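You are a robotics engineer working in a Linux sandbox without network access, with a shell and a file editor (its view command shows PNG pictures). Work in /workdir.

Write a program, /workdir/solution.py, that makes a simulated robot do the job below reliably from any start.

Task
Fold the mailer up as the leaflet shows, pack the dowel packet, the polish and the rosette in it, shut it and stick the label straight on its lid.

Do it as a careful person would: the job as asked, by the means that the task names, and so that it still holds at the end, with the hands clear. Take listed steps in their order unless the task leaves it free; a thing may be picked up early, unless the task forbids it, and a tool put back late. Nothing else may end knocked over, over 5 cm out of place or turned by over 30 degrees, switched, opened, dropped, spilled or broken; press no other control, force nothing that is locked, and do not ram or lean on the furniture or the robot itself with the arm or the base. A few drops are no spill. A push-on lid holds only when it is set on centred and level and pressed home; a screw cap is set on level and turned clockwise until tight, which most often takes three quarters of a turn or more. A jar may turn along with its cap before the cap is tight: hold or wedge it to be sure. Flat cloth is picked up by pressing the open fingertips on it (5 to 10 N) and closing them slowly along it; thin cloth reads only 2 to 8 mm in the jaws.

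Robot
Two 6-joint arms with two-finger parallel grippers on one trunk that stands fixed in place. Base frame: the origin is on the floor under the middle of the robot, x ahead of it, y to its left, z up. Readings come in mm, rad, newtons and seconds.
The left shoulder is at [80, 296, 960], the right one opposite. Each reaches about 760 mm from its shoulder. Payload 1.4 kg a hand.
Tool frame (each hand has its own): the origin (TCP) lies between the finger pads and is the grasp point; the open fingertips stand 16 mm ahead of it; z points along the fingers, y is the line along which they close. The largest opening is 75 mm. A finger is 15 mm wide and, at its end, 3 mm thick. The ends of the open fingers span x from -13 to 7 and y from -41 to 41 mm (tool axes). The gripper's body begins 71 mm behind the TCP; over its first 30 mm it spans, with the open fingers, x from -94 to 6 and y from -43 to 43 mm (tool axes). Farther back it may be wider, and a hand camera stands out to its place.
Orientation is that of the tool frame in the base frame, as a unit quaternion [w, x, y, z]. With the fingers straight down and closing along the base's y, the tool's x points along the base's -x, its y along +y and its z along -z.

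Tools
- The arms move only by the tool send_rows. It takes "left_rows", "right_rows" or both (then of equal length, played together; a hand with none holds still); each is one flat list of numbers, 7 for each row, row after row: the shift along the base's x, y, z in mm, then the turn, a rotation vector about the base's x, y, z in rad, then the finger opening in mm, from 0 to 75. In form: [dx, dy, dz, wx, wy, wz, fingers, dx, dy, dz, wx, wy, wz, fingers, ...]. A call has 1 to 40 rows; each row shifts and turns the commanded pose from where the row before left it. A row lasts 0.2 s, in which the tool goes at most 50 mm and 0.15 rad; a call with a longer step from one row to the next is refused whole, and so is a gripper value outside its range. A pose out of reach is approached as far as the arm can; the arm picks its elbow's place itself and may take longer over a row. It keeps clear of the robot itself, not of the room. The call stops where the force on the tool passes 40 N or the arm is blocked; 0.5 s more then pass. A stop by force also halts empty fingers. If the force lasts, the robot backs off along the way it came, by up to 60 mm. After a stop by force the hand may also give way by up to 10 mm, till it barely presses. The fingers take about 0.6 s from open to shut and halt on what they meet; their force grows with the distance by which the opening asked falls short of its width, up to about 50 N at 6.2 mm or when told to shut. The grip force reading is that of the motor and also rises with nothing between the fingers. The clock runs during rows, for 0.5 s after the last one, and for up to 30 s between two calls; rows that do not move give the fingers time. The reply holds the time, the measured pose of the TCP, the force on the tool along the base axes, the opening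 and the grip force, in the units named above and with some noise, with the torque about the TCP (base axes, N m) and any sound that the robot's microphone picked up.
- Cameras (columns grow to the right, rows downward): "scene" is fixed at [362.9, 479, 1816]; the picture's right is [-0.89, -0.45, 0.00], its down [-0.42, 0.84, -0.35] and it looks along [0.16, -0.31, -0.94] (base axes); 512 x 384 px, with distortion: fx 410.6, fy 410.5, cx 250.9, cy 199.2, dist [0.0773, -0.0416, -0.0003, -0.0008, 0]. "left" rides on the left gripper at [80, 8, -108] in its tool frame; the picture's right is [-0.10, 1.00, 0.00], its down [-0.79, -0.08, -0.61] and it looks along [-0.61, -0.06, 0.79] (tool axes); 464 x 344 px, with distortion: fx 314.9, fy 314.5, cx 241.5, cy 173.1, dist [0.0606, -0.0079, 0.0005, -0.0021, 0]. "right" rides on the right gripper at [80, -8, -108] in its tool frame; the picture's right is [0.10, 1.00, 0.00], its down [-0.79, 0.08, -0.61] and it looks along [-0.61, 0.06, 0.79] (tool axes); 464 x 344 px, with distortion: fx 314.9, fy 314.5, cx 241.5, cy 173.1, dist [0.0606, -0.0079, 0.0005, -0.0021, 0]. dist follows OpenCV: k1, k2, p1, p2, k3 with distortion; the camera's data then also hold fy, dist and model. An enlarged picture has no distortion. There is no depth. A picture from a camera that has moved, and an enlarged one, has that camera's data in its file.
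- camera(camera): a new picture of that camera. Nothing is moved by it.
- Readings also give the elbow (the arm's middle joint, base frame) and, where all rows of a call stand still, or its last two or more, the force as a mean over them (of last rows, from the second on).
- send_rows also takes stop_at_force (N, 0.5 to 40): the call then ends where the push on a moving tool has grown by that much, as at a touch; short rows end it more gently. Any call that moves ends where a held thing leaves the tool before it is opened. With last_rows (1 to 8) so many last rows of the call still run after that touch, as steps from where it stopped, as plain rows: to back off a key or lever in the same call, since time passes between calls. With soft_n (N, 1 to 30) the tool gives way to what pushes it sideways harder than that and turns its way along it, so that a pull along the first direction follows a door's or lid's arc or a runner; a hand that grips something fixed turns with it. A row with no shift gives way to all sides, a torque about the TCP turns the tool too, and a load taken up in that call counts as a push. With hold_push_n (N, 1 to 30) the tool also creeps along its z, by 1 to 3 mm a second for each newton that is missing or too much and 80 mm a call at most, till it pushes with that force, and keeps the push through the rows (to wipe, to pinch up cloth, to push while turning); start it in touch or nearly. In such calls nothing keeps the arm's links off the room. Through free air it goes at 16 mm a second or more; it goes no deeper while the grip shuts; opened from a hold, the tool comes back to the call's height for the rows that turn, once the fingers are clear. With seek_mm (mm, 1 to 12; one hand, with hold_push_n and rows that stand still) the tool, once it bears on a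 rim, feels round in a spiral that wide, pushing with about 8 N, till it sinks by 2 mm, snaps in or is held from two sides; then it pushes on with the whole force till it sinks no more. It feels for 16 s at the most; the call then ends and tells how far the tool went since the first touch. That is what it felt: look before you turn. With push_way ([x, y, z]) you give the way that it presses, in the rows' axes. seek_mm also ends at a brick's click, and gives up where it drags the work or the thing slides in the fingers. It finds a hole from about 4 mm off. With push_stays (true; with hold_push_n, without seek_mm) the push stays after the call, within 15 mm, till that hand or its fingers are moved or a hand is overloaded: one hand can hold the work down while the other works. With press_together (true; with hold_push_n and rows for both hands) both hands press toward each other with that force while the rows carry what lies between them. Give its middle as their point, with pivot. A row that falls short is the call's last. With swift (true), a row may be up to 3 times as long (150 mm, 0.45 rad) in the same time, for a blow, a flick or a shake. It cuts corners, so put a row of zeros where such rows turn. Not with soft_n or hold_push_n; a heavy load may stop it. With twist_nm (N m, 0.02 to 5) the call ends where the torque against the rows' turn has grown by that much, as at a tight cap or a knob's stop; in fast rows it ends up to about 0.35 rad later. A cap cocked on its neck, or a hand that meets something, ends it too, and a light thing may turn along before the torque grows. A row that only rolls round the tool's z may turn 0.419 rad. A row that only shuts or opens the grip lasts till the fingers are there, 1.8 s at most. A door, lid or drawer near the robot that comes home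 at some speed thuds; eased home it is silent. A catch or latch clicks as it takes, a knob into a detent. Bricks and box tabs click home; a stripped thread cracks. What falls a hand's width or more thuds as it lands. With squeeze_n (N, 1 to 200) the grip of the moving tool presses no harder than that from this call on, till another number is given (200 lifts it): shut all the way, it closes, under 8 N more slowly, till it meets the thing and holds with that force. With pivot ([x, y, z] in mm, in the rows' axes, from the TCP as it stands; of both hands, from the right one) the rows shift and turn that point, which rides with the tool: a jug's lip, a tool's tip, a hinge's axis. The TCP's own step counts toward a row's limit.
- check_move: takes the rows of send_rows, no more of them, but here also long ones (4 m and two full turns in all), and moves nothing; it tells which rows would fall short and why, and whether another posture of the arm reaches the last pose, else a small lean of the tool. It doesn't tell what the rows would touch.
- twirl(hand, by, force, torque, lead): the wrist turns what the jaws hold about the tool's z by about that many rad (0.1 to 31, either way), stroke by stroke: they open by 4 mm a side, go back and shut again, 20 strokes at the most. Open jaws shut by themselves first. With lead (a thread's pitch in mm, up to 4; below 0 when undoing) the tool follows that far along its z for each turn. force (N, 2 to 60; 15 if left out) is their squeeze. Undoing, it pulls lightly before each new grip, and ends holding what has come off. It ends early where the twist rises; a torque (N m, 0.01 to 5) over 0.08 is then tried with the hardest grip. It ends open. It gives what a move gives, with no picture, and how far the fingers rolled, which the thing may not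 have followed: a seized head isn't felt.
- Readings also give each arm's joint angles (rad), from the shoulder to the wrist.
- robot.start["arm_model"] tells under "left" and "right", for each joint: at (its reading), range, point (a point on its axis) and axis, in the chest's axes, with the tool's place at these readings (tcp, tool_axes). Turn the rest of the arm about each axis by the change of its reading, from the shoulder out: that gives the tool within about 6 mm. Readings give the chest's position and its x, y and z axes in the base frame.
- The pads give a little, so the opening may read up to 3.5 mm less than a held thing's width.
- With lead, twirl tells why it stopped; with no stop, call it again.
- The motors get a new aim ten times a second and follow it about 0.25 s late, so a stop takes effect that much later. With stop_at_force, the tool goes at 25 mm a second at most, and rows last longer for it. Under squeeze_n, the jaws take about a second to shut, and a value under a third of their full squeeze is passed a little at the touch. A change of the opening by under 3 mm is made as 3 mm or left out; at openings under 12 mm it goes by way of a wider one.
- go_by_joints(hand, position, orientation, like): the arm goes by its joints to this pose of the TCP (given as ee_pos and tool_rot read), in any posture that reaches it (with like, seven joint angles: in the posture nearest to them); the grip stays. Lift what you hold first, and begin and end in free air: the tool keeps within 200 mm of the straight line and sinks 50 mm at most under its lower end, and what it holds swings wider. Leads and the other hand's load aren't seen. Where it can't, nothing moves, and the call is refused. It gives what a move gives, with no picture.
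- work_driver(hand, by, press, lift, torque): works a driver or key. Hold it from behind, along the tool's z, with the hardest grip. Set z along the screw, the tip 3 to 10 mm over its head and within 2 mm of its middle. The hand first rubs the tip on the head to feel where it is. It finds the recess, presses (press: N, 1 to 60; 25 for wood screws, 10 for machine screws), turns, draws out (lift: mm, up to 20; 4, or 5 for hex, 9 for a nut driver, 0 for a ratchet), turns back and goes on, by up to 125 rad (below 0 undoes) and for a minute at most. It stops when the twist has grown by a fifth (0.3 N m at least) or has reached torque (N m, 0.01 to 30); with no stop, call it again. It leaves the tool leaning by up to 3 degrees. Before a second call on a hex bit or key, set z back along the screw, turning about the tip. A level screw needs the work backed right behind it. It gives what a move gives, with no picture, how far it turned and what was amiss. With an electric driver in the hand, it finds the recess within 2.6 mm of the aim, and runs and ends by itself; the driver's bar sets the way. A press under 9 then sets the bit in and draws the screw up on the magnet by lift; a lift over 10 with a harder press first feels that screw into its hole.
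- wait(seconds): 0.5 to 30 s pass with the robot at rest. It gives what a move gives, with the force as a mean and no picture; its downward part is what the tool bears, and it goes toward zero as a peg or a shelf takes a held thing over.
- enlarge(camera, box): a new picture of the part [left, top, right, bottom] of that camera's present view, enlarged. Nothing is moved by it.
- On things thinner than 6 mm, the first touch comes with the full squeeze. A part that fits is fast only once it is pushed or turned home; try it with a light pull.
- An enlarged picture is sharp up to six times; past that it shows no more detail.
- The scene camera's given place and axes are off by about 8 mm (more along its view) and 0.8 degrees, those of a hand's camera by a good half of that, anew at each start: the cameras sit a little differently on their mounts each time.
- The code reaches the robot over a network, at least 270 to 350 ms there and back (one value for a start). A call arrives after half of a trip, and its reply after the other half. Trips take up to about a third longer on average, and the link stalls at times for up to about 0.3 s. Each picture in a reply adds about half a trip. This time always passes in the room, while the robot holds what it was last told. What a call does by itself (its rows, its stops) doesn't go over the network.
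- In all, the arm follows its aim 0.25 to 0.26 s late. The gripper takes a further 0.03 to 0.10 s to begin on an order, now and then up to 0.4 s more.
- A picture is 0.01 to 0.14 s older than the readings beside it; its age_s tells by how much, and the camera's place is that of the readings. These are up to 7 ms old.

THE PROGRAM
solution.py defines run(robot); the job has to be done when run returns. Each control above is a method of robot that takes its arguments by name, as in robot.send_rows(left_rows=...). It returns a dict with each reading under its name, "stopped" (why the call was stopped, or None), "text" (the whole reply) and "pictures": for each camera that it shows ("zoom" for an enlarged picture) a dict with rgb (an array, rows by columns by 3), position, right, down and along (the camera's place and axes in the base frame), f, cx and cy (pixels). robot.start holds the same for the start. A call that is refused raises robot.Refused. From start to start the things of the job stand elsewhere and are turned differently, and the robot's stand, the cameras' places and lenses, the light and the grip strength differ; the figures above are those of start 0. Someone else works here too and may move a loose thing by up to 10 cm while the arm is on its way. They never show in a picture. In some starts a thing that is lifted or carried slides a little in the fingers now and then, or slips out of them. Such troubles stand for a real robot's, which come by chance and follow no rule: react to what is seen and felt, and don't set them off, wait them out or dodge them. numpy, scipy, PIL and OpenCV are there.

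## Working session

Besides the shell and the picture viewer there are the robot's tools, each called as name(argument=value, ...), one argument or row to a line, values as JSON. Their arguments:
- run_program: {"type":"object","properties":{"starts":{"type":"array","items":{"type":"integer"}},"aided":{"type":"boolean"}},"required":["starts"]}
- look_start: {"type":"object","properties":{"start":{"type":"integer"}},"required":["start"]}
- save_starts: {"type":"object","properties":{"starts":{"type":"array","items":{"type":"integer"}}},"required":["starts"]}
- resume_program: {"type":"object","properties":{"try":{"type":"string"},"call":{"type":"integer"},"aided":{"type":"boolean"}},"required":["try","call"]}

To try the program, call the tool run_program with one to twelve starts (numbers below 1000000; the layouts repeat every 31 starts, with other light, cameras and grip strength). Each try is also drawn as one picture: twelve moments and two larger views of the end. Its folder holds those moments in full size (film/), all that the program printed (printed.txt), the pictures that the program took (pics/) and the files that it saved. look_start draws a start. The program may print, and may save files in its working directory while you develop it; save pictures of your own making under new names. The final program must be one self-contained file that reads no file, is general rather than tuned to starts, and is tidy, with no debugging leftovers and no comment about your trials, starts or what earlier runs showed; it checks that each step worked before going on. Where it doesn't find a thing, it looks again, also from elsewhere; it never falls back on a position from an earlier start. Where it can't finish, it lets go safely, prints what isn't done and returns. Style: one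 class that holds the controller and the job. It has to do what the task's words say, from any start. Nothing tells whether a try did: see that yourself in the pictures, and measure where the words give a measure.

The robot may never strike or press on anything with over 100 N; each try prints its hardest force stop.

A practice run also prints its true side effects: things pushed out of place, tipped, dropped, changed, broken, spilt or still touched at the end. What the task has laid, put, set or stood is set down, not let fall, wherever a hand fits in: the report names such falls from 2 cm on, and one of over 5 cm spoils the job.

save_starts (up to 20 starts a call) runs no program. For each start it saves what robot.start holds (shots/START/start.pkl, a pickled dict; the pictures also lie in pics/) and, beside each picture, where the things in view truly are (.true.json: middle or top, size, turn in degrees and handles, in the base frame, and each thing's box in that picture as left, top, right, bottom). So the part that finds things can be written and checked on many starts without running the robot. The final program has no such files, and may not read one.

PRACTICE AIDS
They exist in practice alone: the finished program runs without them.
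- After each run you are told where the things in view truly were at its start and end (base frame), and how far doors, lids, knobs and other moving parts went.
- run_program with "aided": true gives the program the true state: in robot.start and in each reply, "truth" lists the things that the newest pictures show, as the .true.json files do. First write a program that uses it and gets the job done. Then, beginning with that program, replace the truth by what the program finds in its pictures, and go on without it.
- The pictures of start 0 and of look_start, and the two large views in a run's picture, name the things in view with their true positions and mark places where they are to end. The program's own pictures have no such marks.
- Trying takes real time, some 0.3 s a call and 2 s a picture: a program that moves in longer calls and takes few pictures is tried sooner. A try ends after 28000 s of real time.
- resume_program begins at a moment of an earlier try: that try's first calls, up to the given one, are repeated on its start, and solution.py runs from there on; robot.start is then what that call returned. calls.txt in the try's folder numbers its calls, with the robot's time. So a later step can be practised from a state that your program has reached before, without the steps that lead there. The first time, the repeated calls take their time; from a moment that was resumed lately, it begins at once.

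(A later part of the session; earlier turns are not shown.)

```bash
cd /workdir/dev; wc -l src/*.py; cat src/10_head.py src/50_plan.py
```

```text
   451 src/10_head.py
   373 src/20_arm.py
   250 src/30_vision.py
   147 src/40_find.py
   132 src/45_inspect.py
   234 src/50_plan.py
   329 src/60_fold.py
   299 src/70_do.py
   294 src/80_job.py
  2509 total
"""Fold a mailer from its flat blank, pack three things in it, shut it and label it.

Units are mm, N and degrees; joint angles are in rad. Poses are those of the true fingertips. The box's own frame
has its origin under the middle of the base, x to the right of the box, y toward the lid and z up.
"""
import re
from collections import Counter
from functools import partial
from itertools import product

import cv2
import numpy as np
from scipy.ndimage import distance_transform_edt, map_coordinates, uniform_filter1d
from scipy.optimize import least_squares
from scipy.sparse import csr_matrix
from scipy.sparse.csgraph import dijkstra
from scipy.spatial import cKDTree
from scipy.spatial.distance import cdist
from scipy.spatial.transform import Rotation

TABLE = 740.0
CARD = 3.0
X, Y, Z = np.eye(3)
MIDDLE = np.array([450.0, 150.0, TABLE])

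SIDES = {"left": -1, "right": 1}
OTHER = {"left": "right", "right": "left"}
JOINTS = [0, 1, 3, 4, 5, 6]
TIP = np.array([-1.0, 0.0, 16.0])
DOWN = np.diag([-1.0, 1.0, -1.0])
FRICTION = np.radians([0.36, 1.45, 0.95, 0.85, 0.9, 0.78])
# Spread of the commanded pose (shift, turn) and of the joints' friction: at first, and what each move adds.
DOUBT = np.r_[[3.0] * 3, [0.008] * 3, 0.25 * FRICTION]
DRIFT = np.r_[[0.25] * 3, [0.0004] * 3, 0.015 * FRICTION]
DEADBAND = np.radians([0.05, 0.05, 0.07, 0.1, 0.1, 0.3])
PLAY = np.radians([0.2, 0.08, 0.05, 0.06, 0.1, 0.09])
STIFFNESS = np.array([80e3, 80e3, 80e3, 11e3, 11e3, 11e3])
# Spread of an arm's errors: joint zeros, foot shift and tilt, camera shift and turn, sag, link lengths.
ARM_ERRORS = np.r_[0.015, 0.03, 0.03, 0.04, 0.04, 0.05, [10.0] * 3, 0.006, 0.012, 0.005, [4.5] * 3, [0.007] * 3,
                   0.002, 0.002, 0.01, [3.0] * 4]
ARM_USUAL = np.r_[np.zeros(10), -0.022, np.zeros(10), -5, 0, -2, -3]

# Balls that cover a hand, from the fingertips back: x, y, z from the tips, the finger they ride on, radius.
HAND = np.array([(x, s * y, z, s, r) for x, y, z, r in
                 [(0, 1, -5, 6), (-1, 2, -17, 7), (-13, 2, -20, 7), (-4, 5, -38, 10), (-24, 5, -40, 10),
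                  (-7, 9, -60, 13), (-30, 9, -60, 13), (-50, 9, -66, 13),
                  (-10, 12, -80, 15), (-44, 12, -80, 15), (-78, 12, -82, 15)] for s in (-1, 1)]
                + [(x, y, -101, 0, 17) for x in (-9, -44, -78) for y in (-40, -14, 14, 40)]
                + [(-44, 0, -140, 0, 36), (-44, 0, -182, 0, 38), (8, 0, -135, 0, 14), (35, 0, -133, 0, 13),
                   (58, 0, -130, 0, 13), (84, 0, -127, 0, 26)], float)
# Points along the four edges of a finger, from the tip of its pad.
FINGER = np.array([(x, y, -back) for back in np.arange(0, 56, 1.5)
                   for x in (7, -7 - 0.75 * back) for y in (0, np.interp(back, (0, 2, 28, 58), (1.5, 3, 7, 19)))])
# Balls along the links: link, part of its length, offset toward the wrist's motor, radius.
ARM = [(2, 1.0, 64, 44), (2, 0.5, 14, 44), (1, 1.0, 0, 46), (1, 0.8, 0, 42), (1, 0.6, 0, 46), (1, 0.4, 0, 52),
       (1, 0.2, 0, 54), (1, 0.0, 0, 56), (0, 0.6, 0, 60), (0, 0.25, 0, 60)]
RADII = np.r_[HAND[:, 4], [ball[3] for ball in ARM]]
UPPER_ARM = len(RADII) - 2
# How much nearer each ball may come to the card and the table while the fingers work on them.
TOUCH = np.r_[[60] * 6, [16] * 16, np.zeros(len(RADII) - 22)]

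# The blank's right half: parent, a point on the hinge, the way out from the hinge, outline.
HALF_BLANK = {
    "base": (None, (0, 0), (0, 1), [(0, -51.6), (93.2, -51.6), (93.2, 51.6), (0, 51.6)]),
    "front wall": ("base", (0, -51.6), (0, -1),
                   [(0, -93), (5.2, -94.4), (9.1, -98.2), (10.5, -103.8), (89.7, -103.8), (89.7, -51.6), (0, -51.6)]),
    "back wall": ("base", (0, 51.6), (0, 1), [(0, 51.6), (89.7, 51.6), (89.7, 104.6), (0, 104.6)]),
    "lid": ("back wall", (0, 104.6), (0, 1), [(0, 104.6), (81.5, 104.6), (81.5, 204), (0, 204)]),
    "tuck": ("lid", (0, 204), (0, 1),
             [(0, 204), (77, 204), (77, 229.5), (75.6, 237), (70.7, 245.3), (63, 250.2), (55, 251.7), (0, 251.7)]),
    "front ear": ("front wall", (89.7, -72), (1, 0),
                  [(89.7, -101.8), (111, -100.4), (135.5, -85.8), (135.5, -58.3), (131.5, -54), (89.7, -54)]),
    "back ear": ("back wall", (89.7, 72), (1, 0),
                 [(89.7, 54.7), (131.5, 54.7), (135.7, 58.5), (135.7, 86), (111, 100.6), (89.7, 102.3)]),
    "wing": ("lid", (81.5, 137), (1, 0), [(81.5, 107), (88.5, 108.3), (96.5, 112), (104.5, 118.5), (112, 127.5),
                                          (125.4, 149.5), (125.4, 182.5), (81.5, 197.5)]),
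    "outer wall": ("base", (93.2, 0), (1, 0),
                   [(93.2, -51.6), (100, -52.6), (146.2, -52.6), (146.2, 52.4), (100, 52.4), (93.2, 51.6)]),
    "wall top": ("outer wall", (146.2, 0), (1, 0), [(146.2, -48.8), (153.15, -48.4), (153.15, 48.4), (146.2, 48.8)]),
    "inner wall": ("wall top", (153.15, 0), (1, 0), [(153.15, -48.4), (202, -45.7), (202, -9), (204.4, -8),
                                                     (204.4, 8), (202, 9), (202, 45.7), (153.15, 48.4)]),
}
# For some panels: the last one in their row, the row's length, and how far out it is pushed once it stands upright.
ROWS = {"front wall": ("front wall", 52.2, 39), "back wall": ("tuck", 200.1, 80),
        "left outer wall": ("left inner wall", 108.8, 84), "right outer wall": ("right inner wall", 108.8, 84)}
SLOT = (83.6, 88.0, 10.7)
# A crease gives way at this moment for each mm of its length, and keeps a share of the angle beyond its give.
CREASE, KEEPS, GIVE = 0.75, 0.64, 14.0
CLAMP = 26.0
BALANCE = np.array([0.0, 52.0, 0.0])

# The things to pack: length, width (0 if round), height.
THINGS = {"dowel packet": (56, 36, 20), "polish": (45, 0, 18), "rosette": (42, 0, 18)}
SPOTS = {"dowel packet": (0, -15), "polish": (39, 22), "rosette": (-39, 22)}
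LABEL = (60.0, 80.0)
# Where the label's middle goes, and how far it stands out from the fingertips that hold it.
LABEL_SPOT = np.array([25.0, 2.0, 56.0])
OVERHANG = 66.0
FEEDER = (120.0, 118.0, 75.0)
# How an edge shows: against what is not card, against other card, or by the dashes of its cut flutes.
BARE, SHADE, FLUTES = range(3)
CELL = 4.0
GRID = np.stack(np.meshgrid(np.arange(120, 1000, CELL), np.arange(-680, 760, CELL), [TABLE], indexing="ij"), -1)[:, :, 0]


def vec(*a):
    return np.array(a, float)


def unit(v):
    return v / np.linalg.norm(v, axis=-1, keepdims=True)


def exp(v):
    return cv2.Rodrigues(np.asarray(v, float))[0]


def log(R):
    w = 0.5 * vec(R[2, 1] - R[1, 2], R[0, 2] - R[2, 0], R[1, 0] - R[0, 1])
    s, c = np.linalg.norm(w), 0.5 * (np.trace(R) - 1)
    if s < 1e-4:
        return w if c > 0 else cv2.Rodrigues(R)[0].ravel()
    return w * np.arctan2(s, c) / s


def turn(axis, degrees):
    return exp(np.asarray(axis) * np.radians(degrees))


def cos(degrees):
    return np.cos(np.radians(degrees))


def sin(degrees):
    return np.sin(np.radians(degrees))


def heading(v):
    return np.degrees(np.arctan2(v[1], v[0]))


def wrap(degrees, period=360):
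    return (degrees + period / 2) % period - period / 2


def cross(a, b):
    return np.stack([a[..., 1] * b[..., 2] - a[..., 2] * b[..., 1], a[..., 2] * b[..., 0] - a[..., 0] * b[..., 2],
                     a[..., 0] * b[..., 1] - a[..., 1] * b[..., 0]], -1)


def dot(a, b):
    return (a * b).sum(-1)


def tool_axes(along, across):
    """Axes of a hand whose fingers point one way and close as nearly as they can along another."""
    z = unit(np.asarray(along, float))
    y = unit(across - z * (z @ across))
    return np.array([cross(y, z), y, z]).T


def pusher(push, tilt, lean, flip):
    """Axes of a hand that closes along a level way; its tips tilt ahead along that way and lean to its left."""
    tilted = turn(cross(Z, push), -tilt)
    return tool_axes(tilted @ turn(push, lean) @ -Z, flip * tilted @ push)


def grip_pose(foot, heading, lean):
    """Where the fingertips are, and the hand's axes, when it grips a thing that stands at a place."""
    R = turn(Z, heading) @ pusher(X, 0, lean, -1)
    return foot + 13 * Z + 6 * R[:, 2], R


def leaning(rng, most, count):
    """Random axes of a hand that points down or leans by up to so much."""
    angles = rng.uniform((0, 0, -180), (360, most, 180), (count, 3))
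    return Rotation.from_euler("ZYZ", angles, degrees=True).as_matrix() @ DOWN


def reaching(foot, tips):
    """Axes of a hand that leans out from its arm's foot as suits the reach to these places."""
    out = (tips - foot)[..., :2]
    tilt = np.interp(np.linalg.norm(out, axis=-1), (250, 450, 680), (0, -22, -52))
    return Rotation.from_euler("ZY", np.stack([heading(out.T), tilt], -1), degrees=True).as_matrix() @ DOWN


def levers(tcp, R, points, axes):
    """How far the hand's weight hangs out from the shoulder, the elbow and the wrist."""
    return cross(tcp + R @ vec(-40, 0, -120) - points[1:4], axes[1:4])[:, 2]


def line(a, b, step):
    """Postures along the straight way from one to another."""
    n = int(np.abs((b - a) * [1.3, 1.3, 1.1, 0.8, 0.8, 0.6]).max() / step) + 1
    return a + (b - a) * (np.arange(n)[:, None] + 1) / n


def camera_axes(pic):
    u, _, vt = np.linalg.svd(np.array([pic["right"], pic["down"], pic["along"]], float).T)
    return u @ vt


def pixel(d, pic):
    """Pixels of points given in the camera's own axes."""
    z = np.maximum(d[..., 2], 1.0)
    x, y = d[..., 0] / z, d[..., 1] / z
    k = pic.get("dist", np.zeros(5))
    r2 = np.minimum(x * x + y * y, 2.0)
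    m = 1 + k[0] * r2 + k[1] * r2 * r2
    return np.stack([pic["f"] * (x * m + 2 * k[2] * x * y + k[3] * (r2 + 2 * x * x)) + pic["cx"],
                     pic.get("fy", pic["f"]) * (y * m + k[2] * (r2 + 2 * y * y) + 2 * k[3] * x * y) + pic["cy"]], -1)


def project(points, pic):
    return pixel((points - pic["at"]) @ pic["R"], pic)


def rays(uv, pic):
    """Unit rays through pixels, in the base frame."""
    d = np.zeros(np.shape(uv)[:-1] + (3,)) + Z
    for _ in range(4):
        d[..., :2] += (uv - pixel(d, pic)) / pic["f"]
    return unit(d) @ pic["R"].T


def sample(image, uv, outside=0.0):
    return map_coordinates(image, np.moveaxis(uv[..., ::-1], -1, 0), order=1, cval=outside)


def on_plane(uv, pic, z):
    """Where the rays through pixels meet a level plane."""
    d = rays(np.asarray(uv, float), pic)
    return pic["at"] + d * ((z - pic["at"][2]) / np.minimum(d[..., 2], -1e-3))[..., None]


def blobs(mask):
    """Outlines of the separate parts of a mask."""
    found = cv2.findContours(mask.astype(np.uint8), cv2.RETR_EXTERNAL, cv2.CHAIN_APPROX_NONE)[0]
    return [contour[:, 0] for contour in found if len(contour) > 12]


def filled(shape, polygon):
    return cv2.fillPoly(np.zeros(shape, np.uint8), [np.round(polygon).astype(np.int32)], 1) > 0


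def hull(points):
    return cv2.convexHull(np.asarray(points, np.float32))[:, 0]


def block(middle, size, yaw=0.0):
    """Points through a box, or a disc if it has no width, that stands at a place on the table."""
    length, width, height = size
    if width:
        plan = np.array(list(product(*(np.linspace(-a / 2, a / 2, int(a / 10) + 2) for a in (length, width)))))
    else:
        plan = np.array([(r * cos(a), r * sin(a)) for r in (length / 5, length / 2) for a in range(0, 360, 20)])
    points = [np.c_[plan, np.full(len(plan), z)] for z in np.linspace(0, height, int(height / 12) + 2)]
    return np.concatenate(points) @ turn(Z, yaw).T + vec(middle[0], middle[1], TABLE)


def disc(radius):
    return cv2.getStructuringElement(cv2.MORPH_ELLIPSE, (2 * radius + 1,) * 2)


def blank_panels():
    """Each panel's hinge, its map (4 pixels a mm), and points over its face and along its rim."""
    panels = {}
    for part, (parent, hinge, way, outline) in HALF_BLANK.items():
        outline = np.array(outline, float)
        if way[0] == 0:
            layouts = [(part, parent, 1, np.r_[outline, outline[::-1] * [-1, 1]])]
        else:
            layouts = [(f"{side} {part}", parent if parent in panels else f"{side} {parent}", s, outline[::s] * [s, 1])
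                       for side, s in SIDES.items()]
        for name, mother, s, polygon in layouts:
            polygon = polygon[(polygon[:, 0] != 0) | (part == "front wall") & (polygon[:, 1] < -60)]
            loops = [polygon] + [vec((a, -SLOT[2]), (a, SLOT[2]), (b, SLOT[2]), (b, -SLOT[2]))
                                 for a, b in (SLOT[:2], (-SLOT[1], -SLOT[0])) if part == "base"]
            rim, normals = [], []
            for loop in loops:
                for a, b in zip(loop, np.roll(loop, -1, 0)):
                    length = np.linalg.norm(b - a)
                    count = int((length - 1) / 4)
                    for u in (np.arange(count) + 0.5) / max(count, 1):
                        rim.append([*(a + (b - a) * (1.5 + u * (length - 3)) / length), CARD / 2])
                        normals.append([(b - a)[1] / length, (a - b)[0] / length, 0])
            corner = polygon.min(0) - 1
            image = np.zeros((4 * (np.ptp(polygon, axis=0) + 2)).astype(int)[::-1], np.uint8)
            cv2.fillPoly(image, [np.round(4 * (loop - corner)).astype(np.int32) for loop in loops], 1)
            face = np.argwhere(image[14::28, 14::28])[:, ::-1] * 7 + 3.5 + corner
            out = vec(s * way[0], way[1], 0)
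            panels[name] = dict(parent=mother, hinge=vec(s * hinge[0], hinge[1], CARD / 2), out=out, axis=cross(out, Z),
                                corner=corner, map=image, rim=np.array(rim), normals=np.array(normals),
                                points=np.r_[rim, np.c_[face, np.full(len(face), CARD / 2)]],
                                chain=[name] + (panels[mother]["chain"] if mother else []))
            reach = (polygon - panels[name]["hinge"][:2]) @ out[:2]
            panels[name]["moment"] = CREASE * np.ptp(polygon[reach < 1] @ cross(out, Z)[:2])
    return panels


def over(name, points):
    """Which points, given in the flat blank's frame, lie over or under a panel."""
    panel = PANELS[name]
    size = np.array(panel["map"].shape[::-1])
    u, v = np.clip(4 * (points[:, :2] - panel["corner"]) + 0.5, 0, size - 1).astype(int).T
    return panel["map"][v, u] > 0


PANELS = blank_panels()
NAMES = list(PANELS)
# All points along the panels' rims: their panels, their ways out, and which lie on a cut, not on a crease.
RIM, OUTWARD = (np.concatenate([PANELS[name][key] for name in NAMES]) for key in ("rim", "normals"))
OWNER = np.repeat(np.arange(len(NAMES)), [len(PANELS[name]["rim"]) for name in NAMES])
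CUT = ~np.any([over(name, RIM + 0.7 * OUTWARD) for name in NAMES], 0)
# The panel of each of the card's points.
SOURCE = np.repeat(np.arange(len(NAMES)), [len(PANELS[name]["points"]) for name in NAMES])
# For each crease, the panels that it carries.
RIDES = {name: np.array([name in PANELS[other]["chain"] for other in NAMES]) for name in NAMES}
< truncated lines 330-471 >
...cards = [card_points({**angles, **s["folds"]}) for s in ways[0]]
        work = {key: np.array([[s[key] for s in way] for way in ways], float) for key in ("tip", "R", "opening", "force")}
        gap, carried = np.full(len(ways), 7.0), np.any([RIDES[name] for name in creases], 0)[SOURCE]
        for i, card in enumerate(cards):
            card = cKDTree(card[~carried & (card[:, 2] > 2 * CARD)])
            gap = np.minimum(gap, finger_gap(card, *(work[key][:, i] for key in ("tip", "R", "opening"))))
        return dict(work, settings=choices, ways=ways, cards=[cKDTree(card) for card in cards], hands=list(SIDES), gap=gap,
                    cost=[choice[0] for choice in choices] + (7 - gap) ** 2, holds=holds and self.clear_of(holds, cards))

    @staticmethod
    def presses(areas, count=12000):
        """Ways to press on one of some areas, each given by its x and y limits and its drawback; and their level."""
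        rng = np.random.default_rng(1)
        opening = rng.choice((0.0, 36.0, 62.0), count)
        angles = rng.uniform((0, -58, -180), (360, 58, 180), (count, 3))
        angles[opening > 0, 2] = 0
        Rs = Rotation.from_euler("ZYZ", angles, degrees=True).as_matrix() @ DOWN
        area, half = np.array(areas, float)[rng.integers(len(areas), size=count)], np.abs(Rs[:, :2, 1].T * opening / 2).T
        low, high = np.sort(area[:, :4].reshape(-1, 2, 2)).transpose(2, 0, 1) + [half, -half]
        tips = np.c_[low + rng.random((count, 2)) * (high - low), CARD + sole(Rs)]
        holds = dict(tip=np.stack([tips, tips + 10 * Z - 35 * Rs[..., 2]], 1), R=np.stack([Rs, Rs], 1),
                     opening=np.c_[opening, opening], cost=np.abs(angles[:, 1]) / 15 + area[:, 4] + 2 * (opening == 0))
        return {key: value[(high >= low).all(1)] for key, value in holds.items()}, 9

    @staticmethod
    def clamps(sides=(), front=False, lid=None):
        """Ways to hold finished walls, or a lid with this frame by an edge, between the jaws; and their level."""
        if lid:
            found = [(lid[0] @ vec(s * 66, y, CARD / 2) + lid[1], -85 * R[:, 2], R, abs(slope - 35) / 10 + (165 - y) / 10)
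                     for s, y, slope, flip in product((1, -1), (145, 155, 165), range(15, 60, 10), (1, -1))
                     for R in [lid[0] @ tool_axes(vec(-s * cos(slope), -sin(slope), 0), flip * Z)]]
        else:
            spots = [(vec(SIDES[side] * 89.7, y, 40), X) for side, y in product(sides, (-28, -14, 0))]
            spots += [(vec(x, -51.6, 40), Y) for x in (-50, -28, 28, 50) if front]
            found = [(tip, 25 * (Z - R[:, 2]), R, abs(lean) / 20) for (tip, across), lean, flip in
                     product(spots, range(-50, 51, 10), (1, -1)) for R in [pusher(across, 0, lean, flip)]]
        tips, backs, Rs, costs = (np.array(part) for part in zip(*found))
        return dict(tip=np.stack([tips, tips + backs], 1), R=np.stack([Rs, Rs], 1), opening=np.full((len(tips), 2), CLAMP),
                    cost=costs), 300 if lid else 60

    @staticmethod
    def clear_of(kinds, cards):
        """Those of some kinds of holds that keep clear of the card as it moves, and of all of it above their level."""
        swept, clear = cKDTree(np.unique(np.concatenate(cards).round(), axis=0)), []
        moving = [card[np.abs(card - cards[0]).max(1) > 1] for card in cards]
        for holds, level in kinds:
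            local = HAND[:, :3] + np.multiply.outer(holds["opening"][:, 0] / 2, HAND[:, 3])[..., None] * Y
            balls = holds["tip"][:, :, None] + (local @ holds["R"][:, 0].transpose(0, 2, 1))[:, None]
            gap = swept.query(balls, distance_upper_bound=80)[0] - CARD / 2 + TOUCH[:len(HAND)] - HAND[:, 4]
            avoided = cKDTree(np.concatenate(moving + [cards[0][cards[0][:, 2] > level]]))
            fingers = avoided.query(balls[:, :, :22], distance_upper_bound=40)[0] - HAND[:22, 4]
            k = np.flatnonzero((gap.min((1, 2)) > 4) & (fingers.min((1, 2)) > 5))[:700]
            if holds["opening"][0, 0] == CLAMP:
                k = k[finger_gap(cKDTree(cards[0]), holds["tip"][k, 0], holds["R"][k, 0], CLAMP) > 5]
            clear.append({key: value[k] for key, value in holds.items()})
        return dict({key: np.concatenate([holds[key] for holds in clear]) for key in clear[0]}, cards=[swept, swept])

    def rate(self, hand, options, place):
        """The options that this hand can do at a place: their numbers, their room to spare and the arm's balls."""
        M, origin = box_frame(place)
        q, slack = self.solve(hand, origin + options["tip"] @ M.T, M @ options["R"])
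        k = np.flatnonzero(slack.min(1) > 0.07)
        balls = self.balls(hand, q[k], options["opening"][k])
        spare = 80 * slack[k].min(1)
        for i, card in enumerate(options["cards"]):
            spare = np.minimum(spare, self.gaps(balls[:, i], card, place, touch=TOUCH).min(1))
        return k[spare > 3], spare[spare > 3], balls[spare > 3]

    def choose(self, work, place):
        """The best hand, way and hold for a piece of work at a place, or None."""
        holds, best, (M, origin) = work["holds"], dict(score=-np.inf), box_frame(place)
        for hand in work["hands"]:
            k, spare, balls = self.rate(hand, work, place)
            if len(k) and holds:
                j, free, others = self.rate(OTHER[hand], holds, place)
                free = np.minimum(free, origin[0] + holds["tip"][j, 0] @ M[0] - self.edge - 5)
                if not len(j):
                    continue
                first = np.argsort(holds["cost"][j] - np.minimum(free, 15))[:300]
                j, free, others = j[first], free[first], others[first]
            merits = np.minimum(spare, 15) - work["cost"][k]
            for i in np.argsort(-merits)[:12]:
                plan = dict(settings=work["settings"][k[i]], hand=hand, way=work["ways"][k[i]], score=merits[i])
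                if merits[i] <= best["score"]:
                    break
                if not holds:
                    best = plan
                    continue
                path, radii = balls[i].reshape(-1, 3), np.tile(RADII, len(balls[i]))
                apart = (cdist(others[:, 0].reshape(-1, 3), path) - radii).min(1).reshape(len(j), -1)
                apart = np.minimum((apart - RADII).min(1) - 6, free)
                pressed = holds["opening"][j, 0] != CLAMP
                press = pressed * needed_press(holds["tip"][j, 0], work["tip"][k[i]], work["force"][k[i]])
                scores = merits[i] + np.minimum(apart, 15) - 15 - holds["cost"][j] - np.maximum(press - 9, 0)
                scores[(apart < 3) | (press > 24)] = -np.inf
                for n in np.argsort(-scores)[:8]:
                    if scores[n] <= best["score"]:
                        break
                    hold = [stop(tip, holds["R"][j[n], 0], holds["opening"][j[n], 0]) for tip in holds["tip"][j[n]]]
                    force = pressed[n] * np.clip(1.7 * press[n], 15, 22)
                    sunk = self.sunk(OTHER[hand], origin + M @ hold[0]["tip"], M @ hold[0]["R"], force)
                    if ((np.minimum(self.clearance(sunk), (cdist(sunk, path) - radii).min(1)) - RADII)[22:UPPER_ARM] > 0).all():
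                        best = dict(plan, hold=hold, press=force, score=scores[n])
        return best if "way" in best else None

    def sunk(self, hand, tip, R, force):
        """The balls of an arm as it is commanded in order to press down: the robot keeps these clear of itself."""
        q = self.solve(hand, tip, R)[0]
        return self.balls(hand, q - force * self.true_pose(hand, q)[2][2] / STIFFNESS, 0.0)

    def handles(self):
        """Grips by which the mailer can be slid: a press on it, the fingers spread in the notch, or the front wall."""
        angle = self.angles["front wall"]
        if self.angles["lid"] + self.angles["back wall"] > 165:
            return [stop(vec(0, 0, LABEL_SPOT[2] + 3), None)]
        if angle < 14:
            notches = [stop(vec(0, -105, 4), pusher(X, 0, lean, flip), 18) for lean, flip in product((-2, -12), (1, -1))]
            return [stop(vec(0, y, CARD + 3), None) for y in (0, -75)] + notches * (angle < 5)
        if angle < 60:
            notch = PANELS["front wall"]["hinge"] + turn(X, -angle) @ vec(0, -46.5, 0)
            return [stop(notch + R @ vec(-7, 0, 8), R, 17) for roll, pitch in product((0, -16, 16), (-18, 0, 18))
                    for R in [turn(Y, roll) @ turn(X, pitch) @ tool_axes(-Z, X)]]
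        fronts = [stop(vec(x, -51.6, 36), turn(Y, lean) @ pusher(Y, 0, 0, flip), 24)
                  for flip, (x, lean) in product((-1, 1), ((-30, 0), (30, 25), (-30, -25)))]
        return fronts + [stop(vec(s * 89.7, y, 40), pusher(X, 0, lean, -1), CLAMP) for (lean, y), (side, s) in
                         product(((40, -14), (25, -27)), SIDES.items()) if locked(self.angles, side)]

    def handle_pose(self, hand, grip, Ms, origins):
        tips = origins + Ms @ grip["tip"]
        return tips, reaching(self.chain[hand]["foot"], tips) if grip["R"] is None else Ms @ grip["R"]

    def routes(self):
        """All places to which the mailer can be slid, what that costs, and a function that gives the legs there."""
        axes = [self.place[i] + step * np.arange(np.floor((low - self.place[i]) / step), (high - self.place[i]) / step + 1)
                for i, (low, high, step) in enumerate([(self.edge - 20, 580, 15), (-130, 440, 15)])]
        axes.append(self.place[2] + 7.5 * np.arange(48))
        cells = np.stack(np.meshgrid(*axes, indexing="ij"), -1)
        shape, cells = cells.shape[:3], cells.reshape(-1, 3)
        start = np.abs(cells - self.place).sum(1).argmin()
        Ms, origins = Rotation.from_euler("z", cells[:, 2:], degrees=True).as_matrix(), cells * [1, 1, 0] + TABLE * Z

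        card = card_points(self.angles)
        balance = Ms[:, 0] @ card.mean(0) + origins[:, 0] - self.edge
        clearance = np.minimum(balance - 20, 30)
        rim = np.concatenate([PANELS[name]["rim"] @ R.T + t for name, (R, t) in panel_frames(self.angles).items()])
        for point in rim[np.unique(np.round(rim / 20), axis=0, return_index=True)[1]]:
            points = Ms @ point + origins
            clearance = np.minimum(clearance, self.clearance(points) - 3)
        valid = np.flatnonzero(clearance >= min(10, clearance[start] - 2))

        tree, edges = cKDTree(card), []
        grips = [grip for grip in self.handles() if grip["R"] is None
                 or (tree.query(grip["tip"] + HAND[22:, :3] @ grip["R"].T)[0] > HAND[22:, 4] + 6).all()
                 and (grip["opening"] < 20 or finger_gap(tree, grip["tip"], grip["R"], grip["opening"]) > 5)]
        modes = list(product(sorted(SIDES.keys() - self.carried), grips[:9]))
        if not modes:
            raise Failure("the mailer offers no hold by which to slide it")
        size, number = len(cells), np.arange(len(cells)).reshape(shape)
        for m, (hand, grip) in enumerate(modes, 1):
            tips, Rs = self.handle_pose(hand, grip, Ms[valid], origins[valid])
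            q, slack = self.solve(hand, tips, Rs)
            slack = np.minimum(slack, self.solve(hand, tips - 45 * Rs[..., 2], Rs)[1])
            k = (slack > 0.08) & ((grip["R"] is not None) | (cells[valid, 2] == cells[start, 2]))
            k &= (grip["R"] is not None) | (origins[valid, 0] + Ms[valid, 0] @ grip["tip"] > self.edge + 15)
            balls = self.balls(hand, q[k], grip["opening"])
            wrist = (balls[:, len(HAND):][:, :3] - origins[valid[k], None]) @ Ms[valid[k]]
            k[k] = (self.gaps(balls, touch=TOUCH).min(1) > 5) & (tree.query(wrist, distance_upper_bound=52)[0] > 52).all(1)
            usable = np.zeros(size, bool)
            usable[valid[k]] = True
            here = valid[k]
            edges += [(here, here + m * size, np.full(len(here), 300.0 + m)), (here + m * size, here, np.ones(len(here)))]
            for step in product((-1, 0, 1), repeat=3):
                there = np.roll(number, step, (0, 1, 2)).ravel()[here]
                ok = usable[there] & (np.abs(cells[there] - cells[here])[:, :2].max(1) < 16) & any(step)
                weight = np.linalg.norm(np.multiply(step, (15, 15, 20))) * (1 + (30 - clearance[there[ok]]) / 10)
                edges.append((here[ok] + m * size, there[ok] + m * size, weight))
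        a, b, weight = (np.concatenate(part) for part in zip(*edges))
        cost, previous = dijkstra(csr_matrix((weight, (a, b)), ((len(modes) + 1) * size,) * 2), indices=start,
                                  return_predecessors=True)
        k = np.flatnonzero(np.isfinite(cost[:size]) & (clearance > 14) & (balance > 50))

        def first_leg(i):
            nodes = [k[i]]
            if k[i] == start:
                return None
            while nodes[0] != start:
                nodes.insert(0, previous[nodes[0]])
            nodes = np.array(nodes[1:])
            end = np.flatnonzero(nodes < size)[0]
            path = cells[nodes[:end] % size]
            path[:, 2] = np.unwrap(path[:, 2], period=360)
            return *modes[nodes[0] // size - 1], path

        return cells[k], cost[k] + 15 * (30 - clearance[k]), first_leg

    def best_place(self, works, places, costs):
        """The number of the place that suits the first piece of work and as many of the next as can be."""
        pool = self.rng.permutation(len(places))[:2500]
        Ms = Rotation.from_euler("z", places[pool, 2:], degrees=True).as_matrix()
        origins, ease, going = places[pool] * [1, 1, 0] + TABLE * Z, -costs[pool] / 1500, np.ones(len(pool), bool)
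        for work in works:
            few, best = self.rng.permutation(len(work["ways"]))[:40], np.zeros(len(pool))
            tips, Rs = work["tip"][few, 1::3], work["R"][few, 1::3]
            for hand in work["hands"]:
                slack = self.solve(hand, origins[going, None, None] + np.einsum("pij,wsj->pwsi", Ms[going], tips),
                                   Ms[going, None, None] @ Rs)[1].min(2)
                best[going] = np.maximum(best[going], np.clip(slack - 0.05, 0, 0.2).sum(1))
            going &= best > 0
            ease += going * (2 + np.minimum(best, 2) / 2)
        tried, best = [], (0, None)
        for i in pool[np.argsort(-ease)]:
            if len(tried) >= (40 if best[0] > 50 * len(works) else 120):
                break
            if any(np.abs(np.r_[places[i, :2] - p[:2], 3 * wrap(places[i, 2] - p[2])]).max() < 25 for p in tried):
                continue
            tried.append(places[i])
            total = -costs[i] / 150
            for n, work in enumerate(works):
                plan = total + 75 * (len(works) - n) > best[0] and self.choose(work, places[i])
                if not plan:
                    break
                total += 60 + plan["score"]
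            if total > best[0]:
                best = total, i
        self.note("best", best[0], len(works), len(tried))
        return best[1]
```

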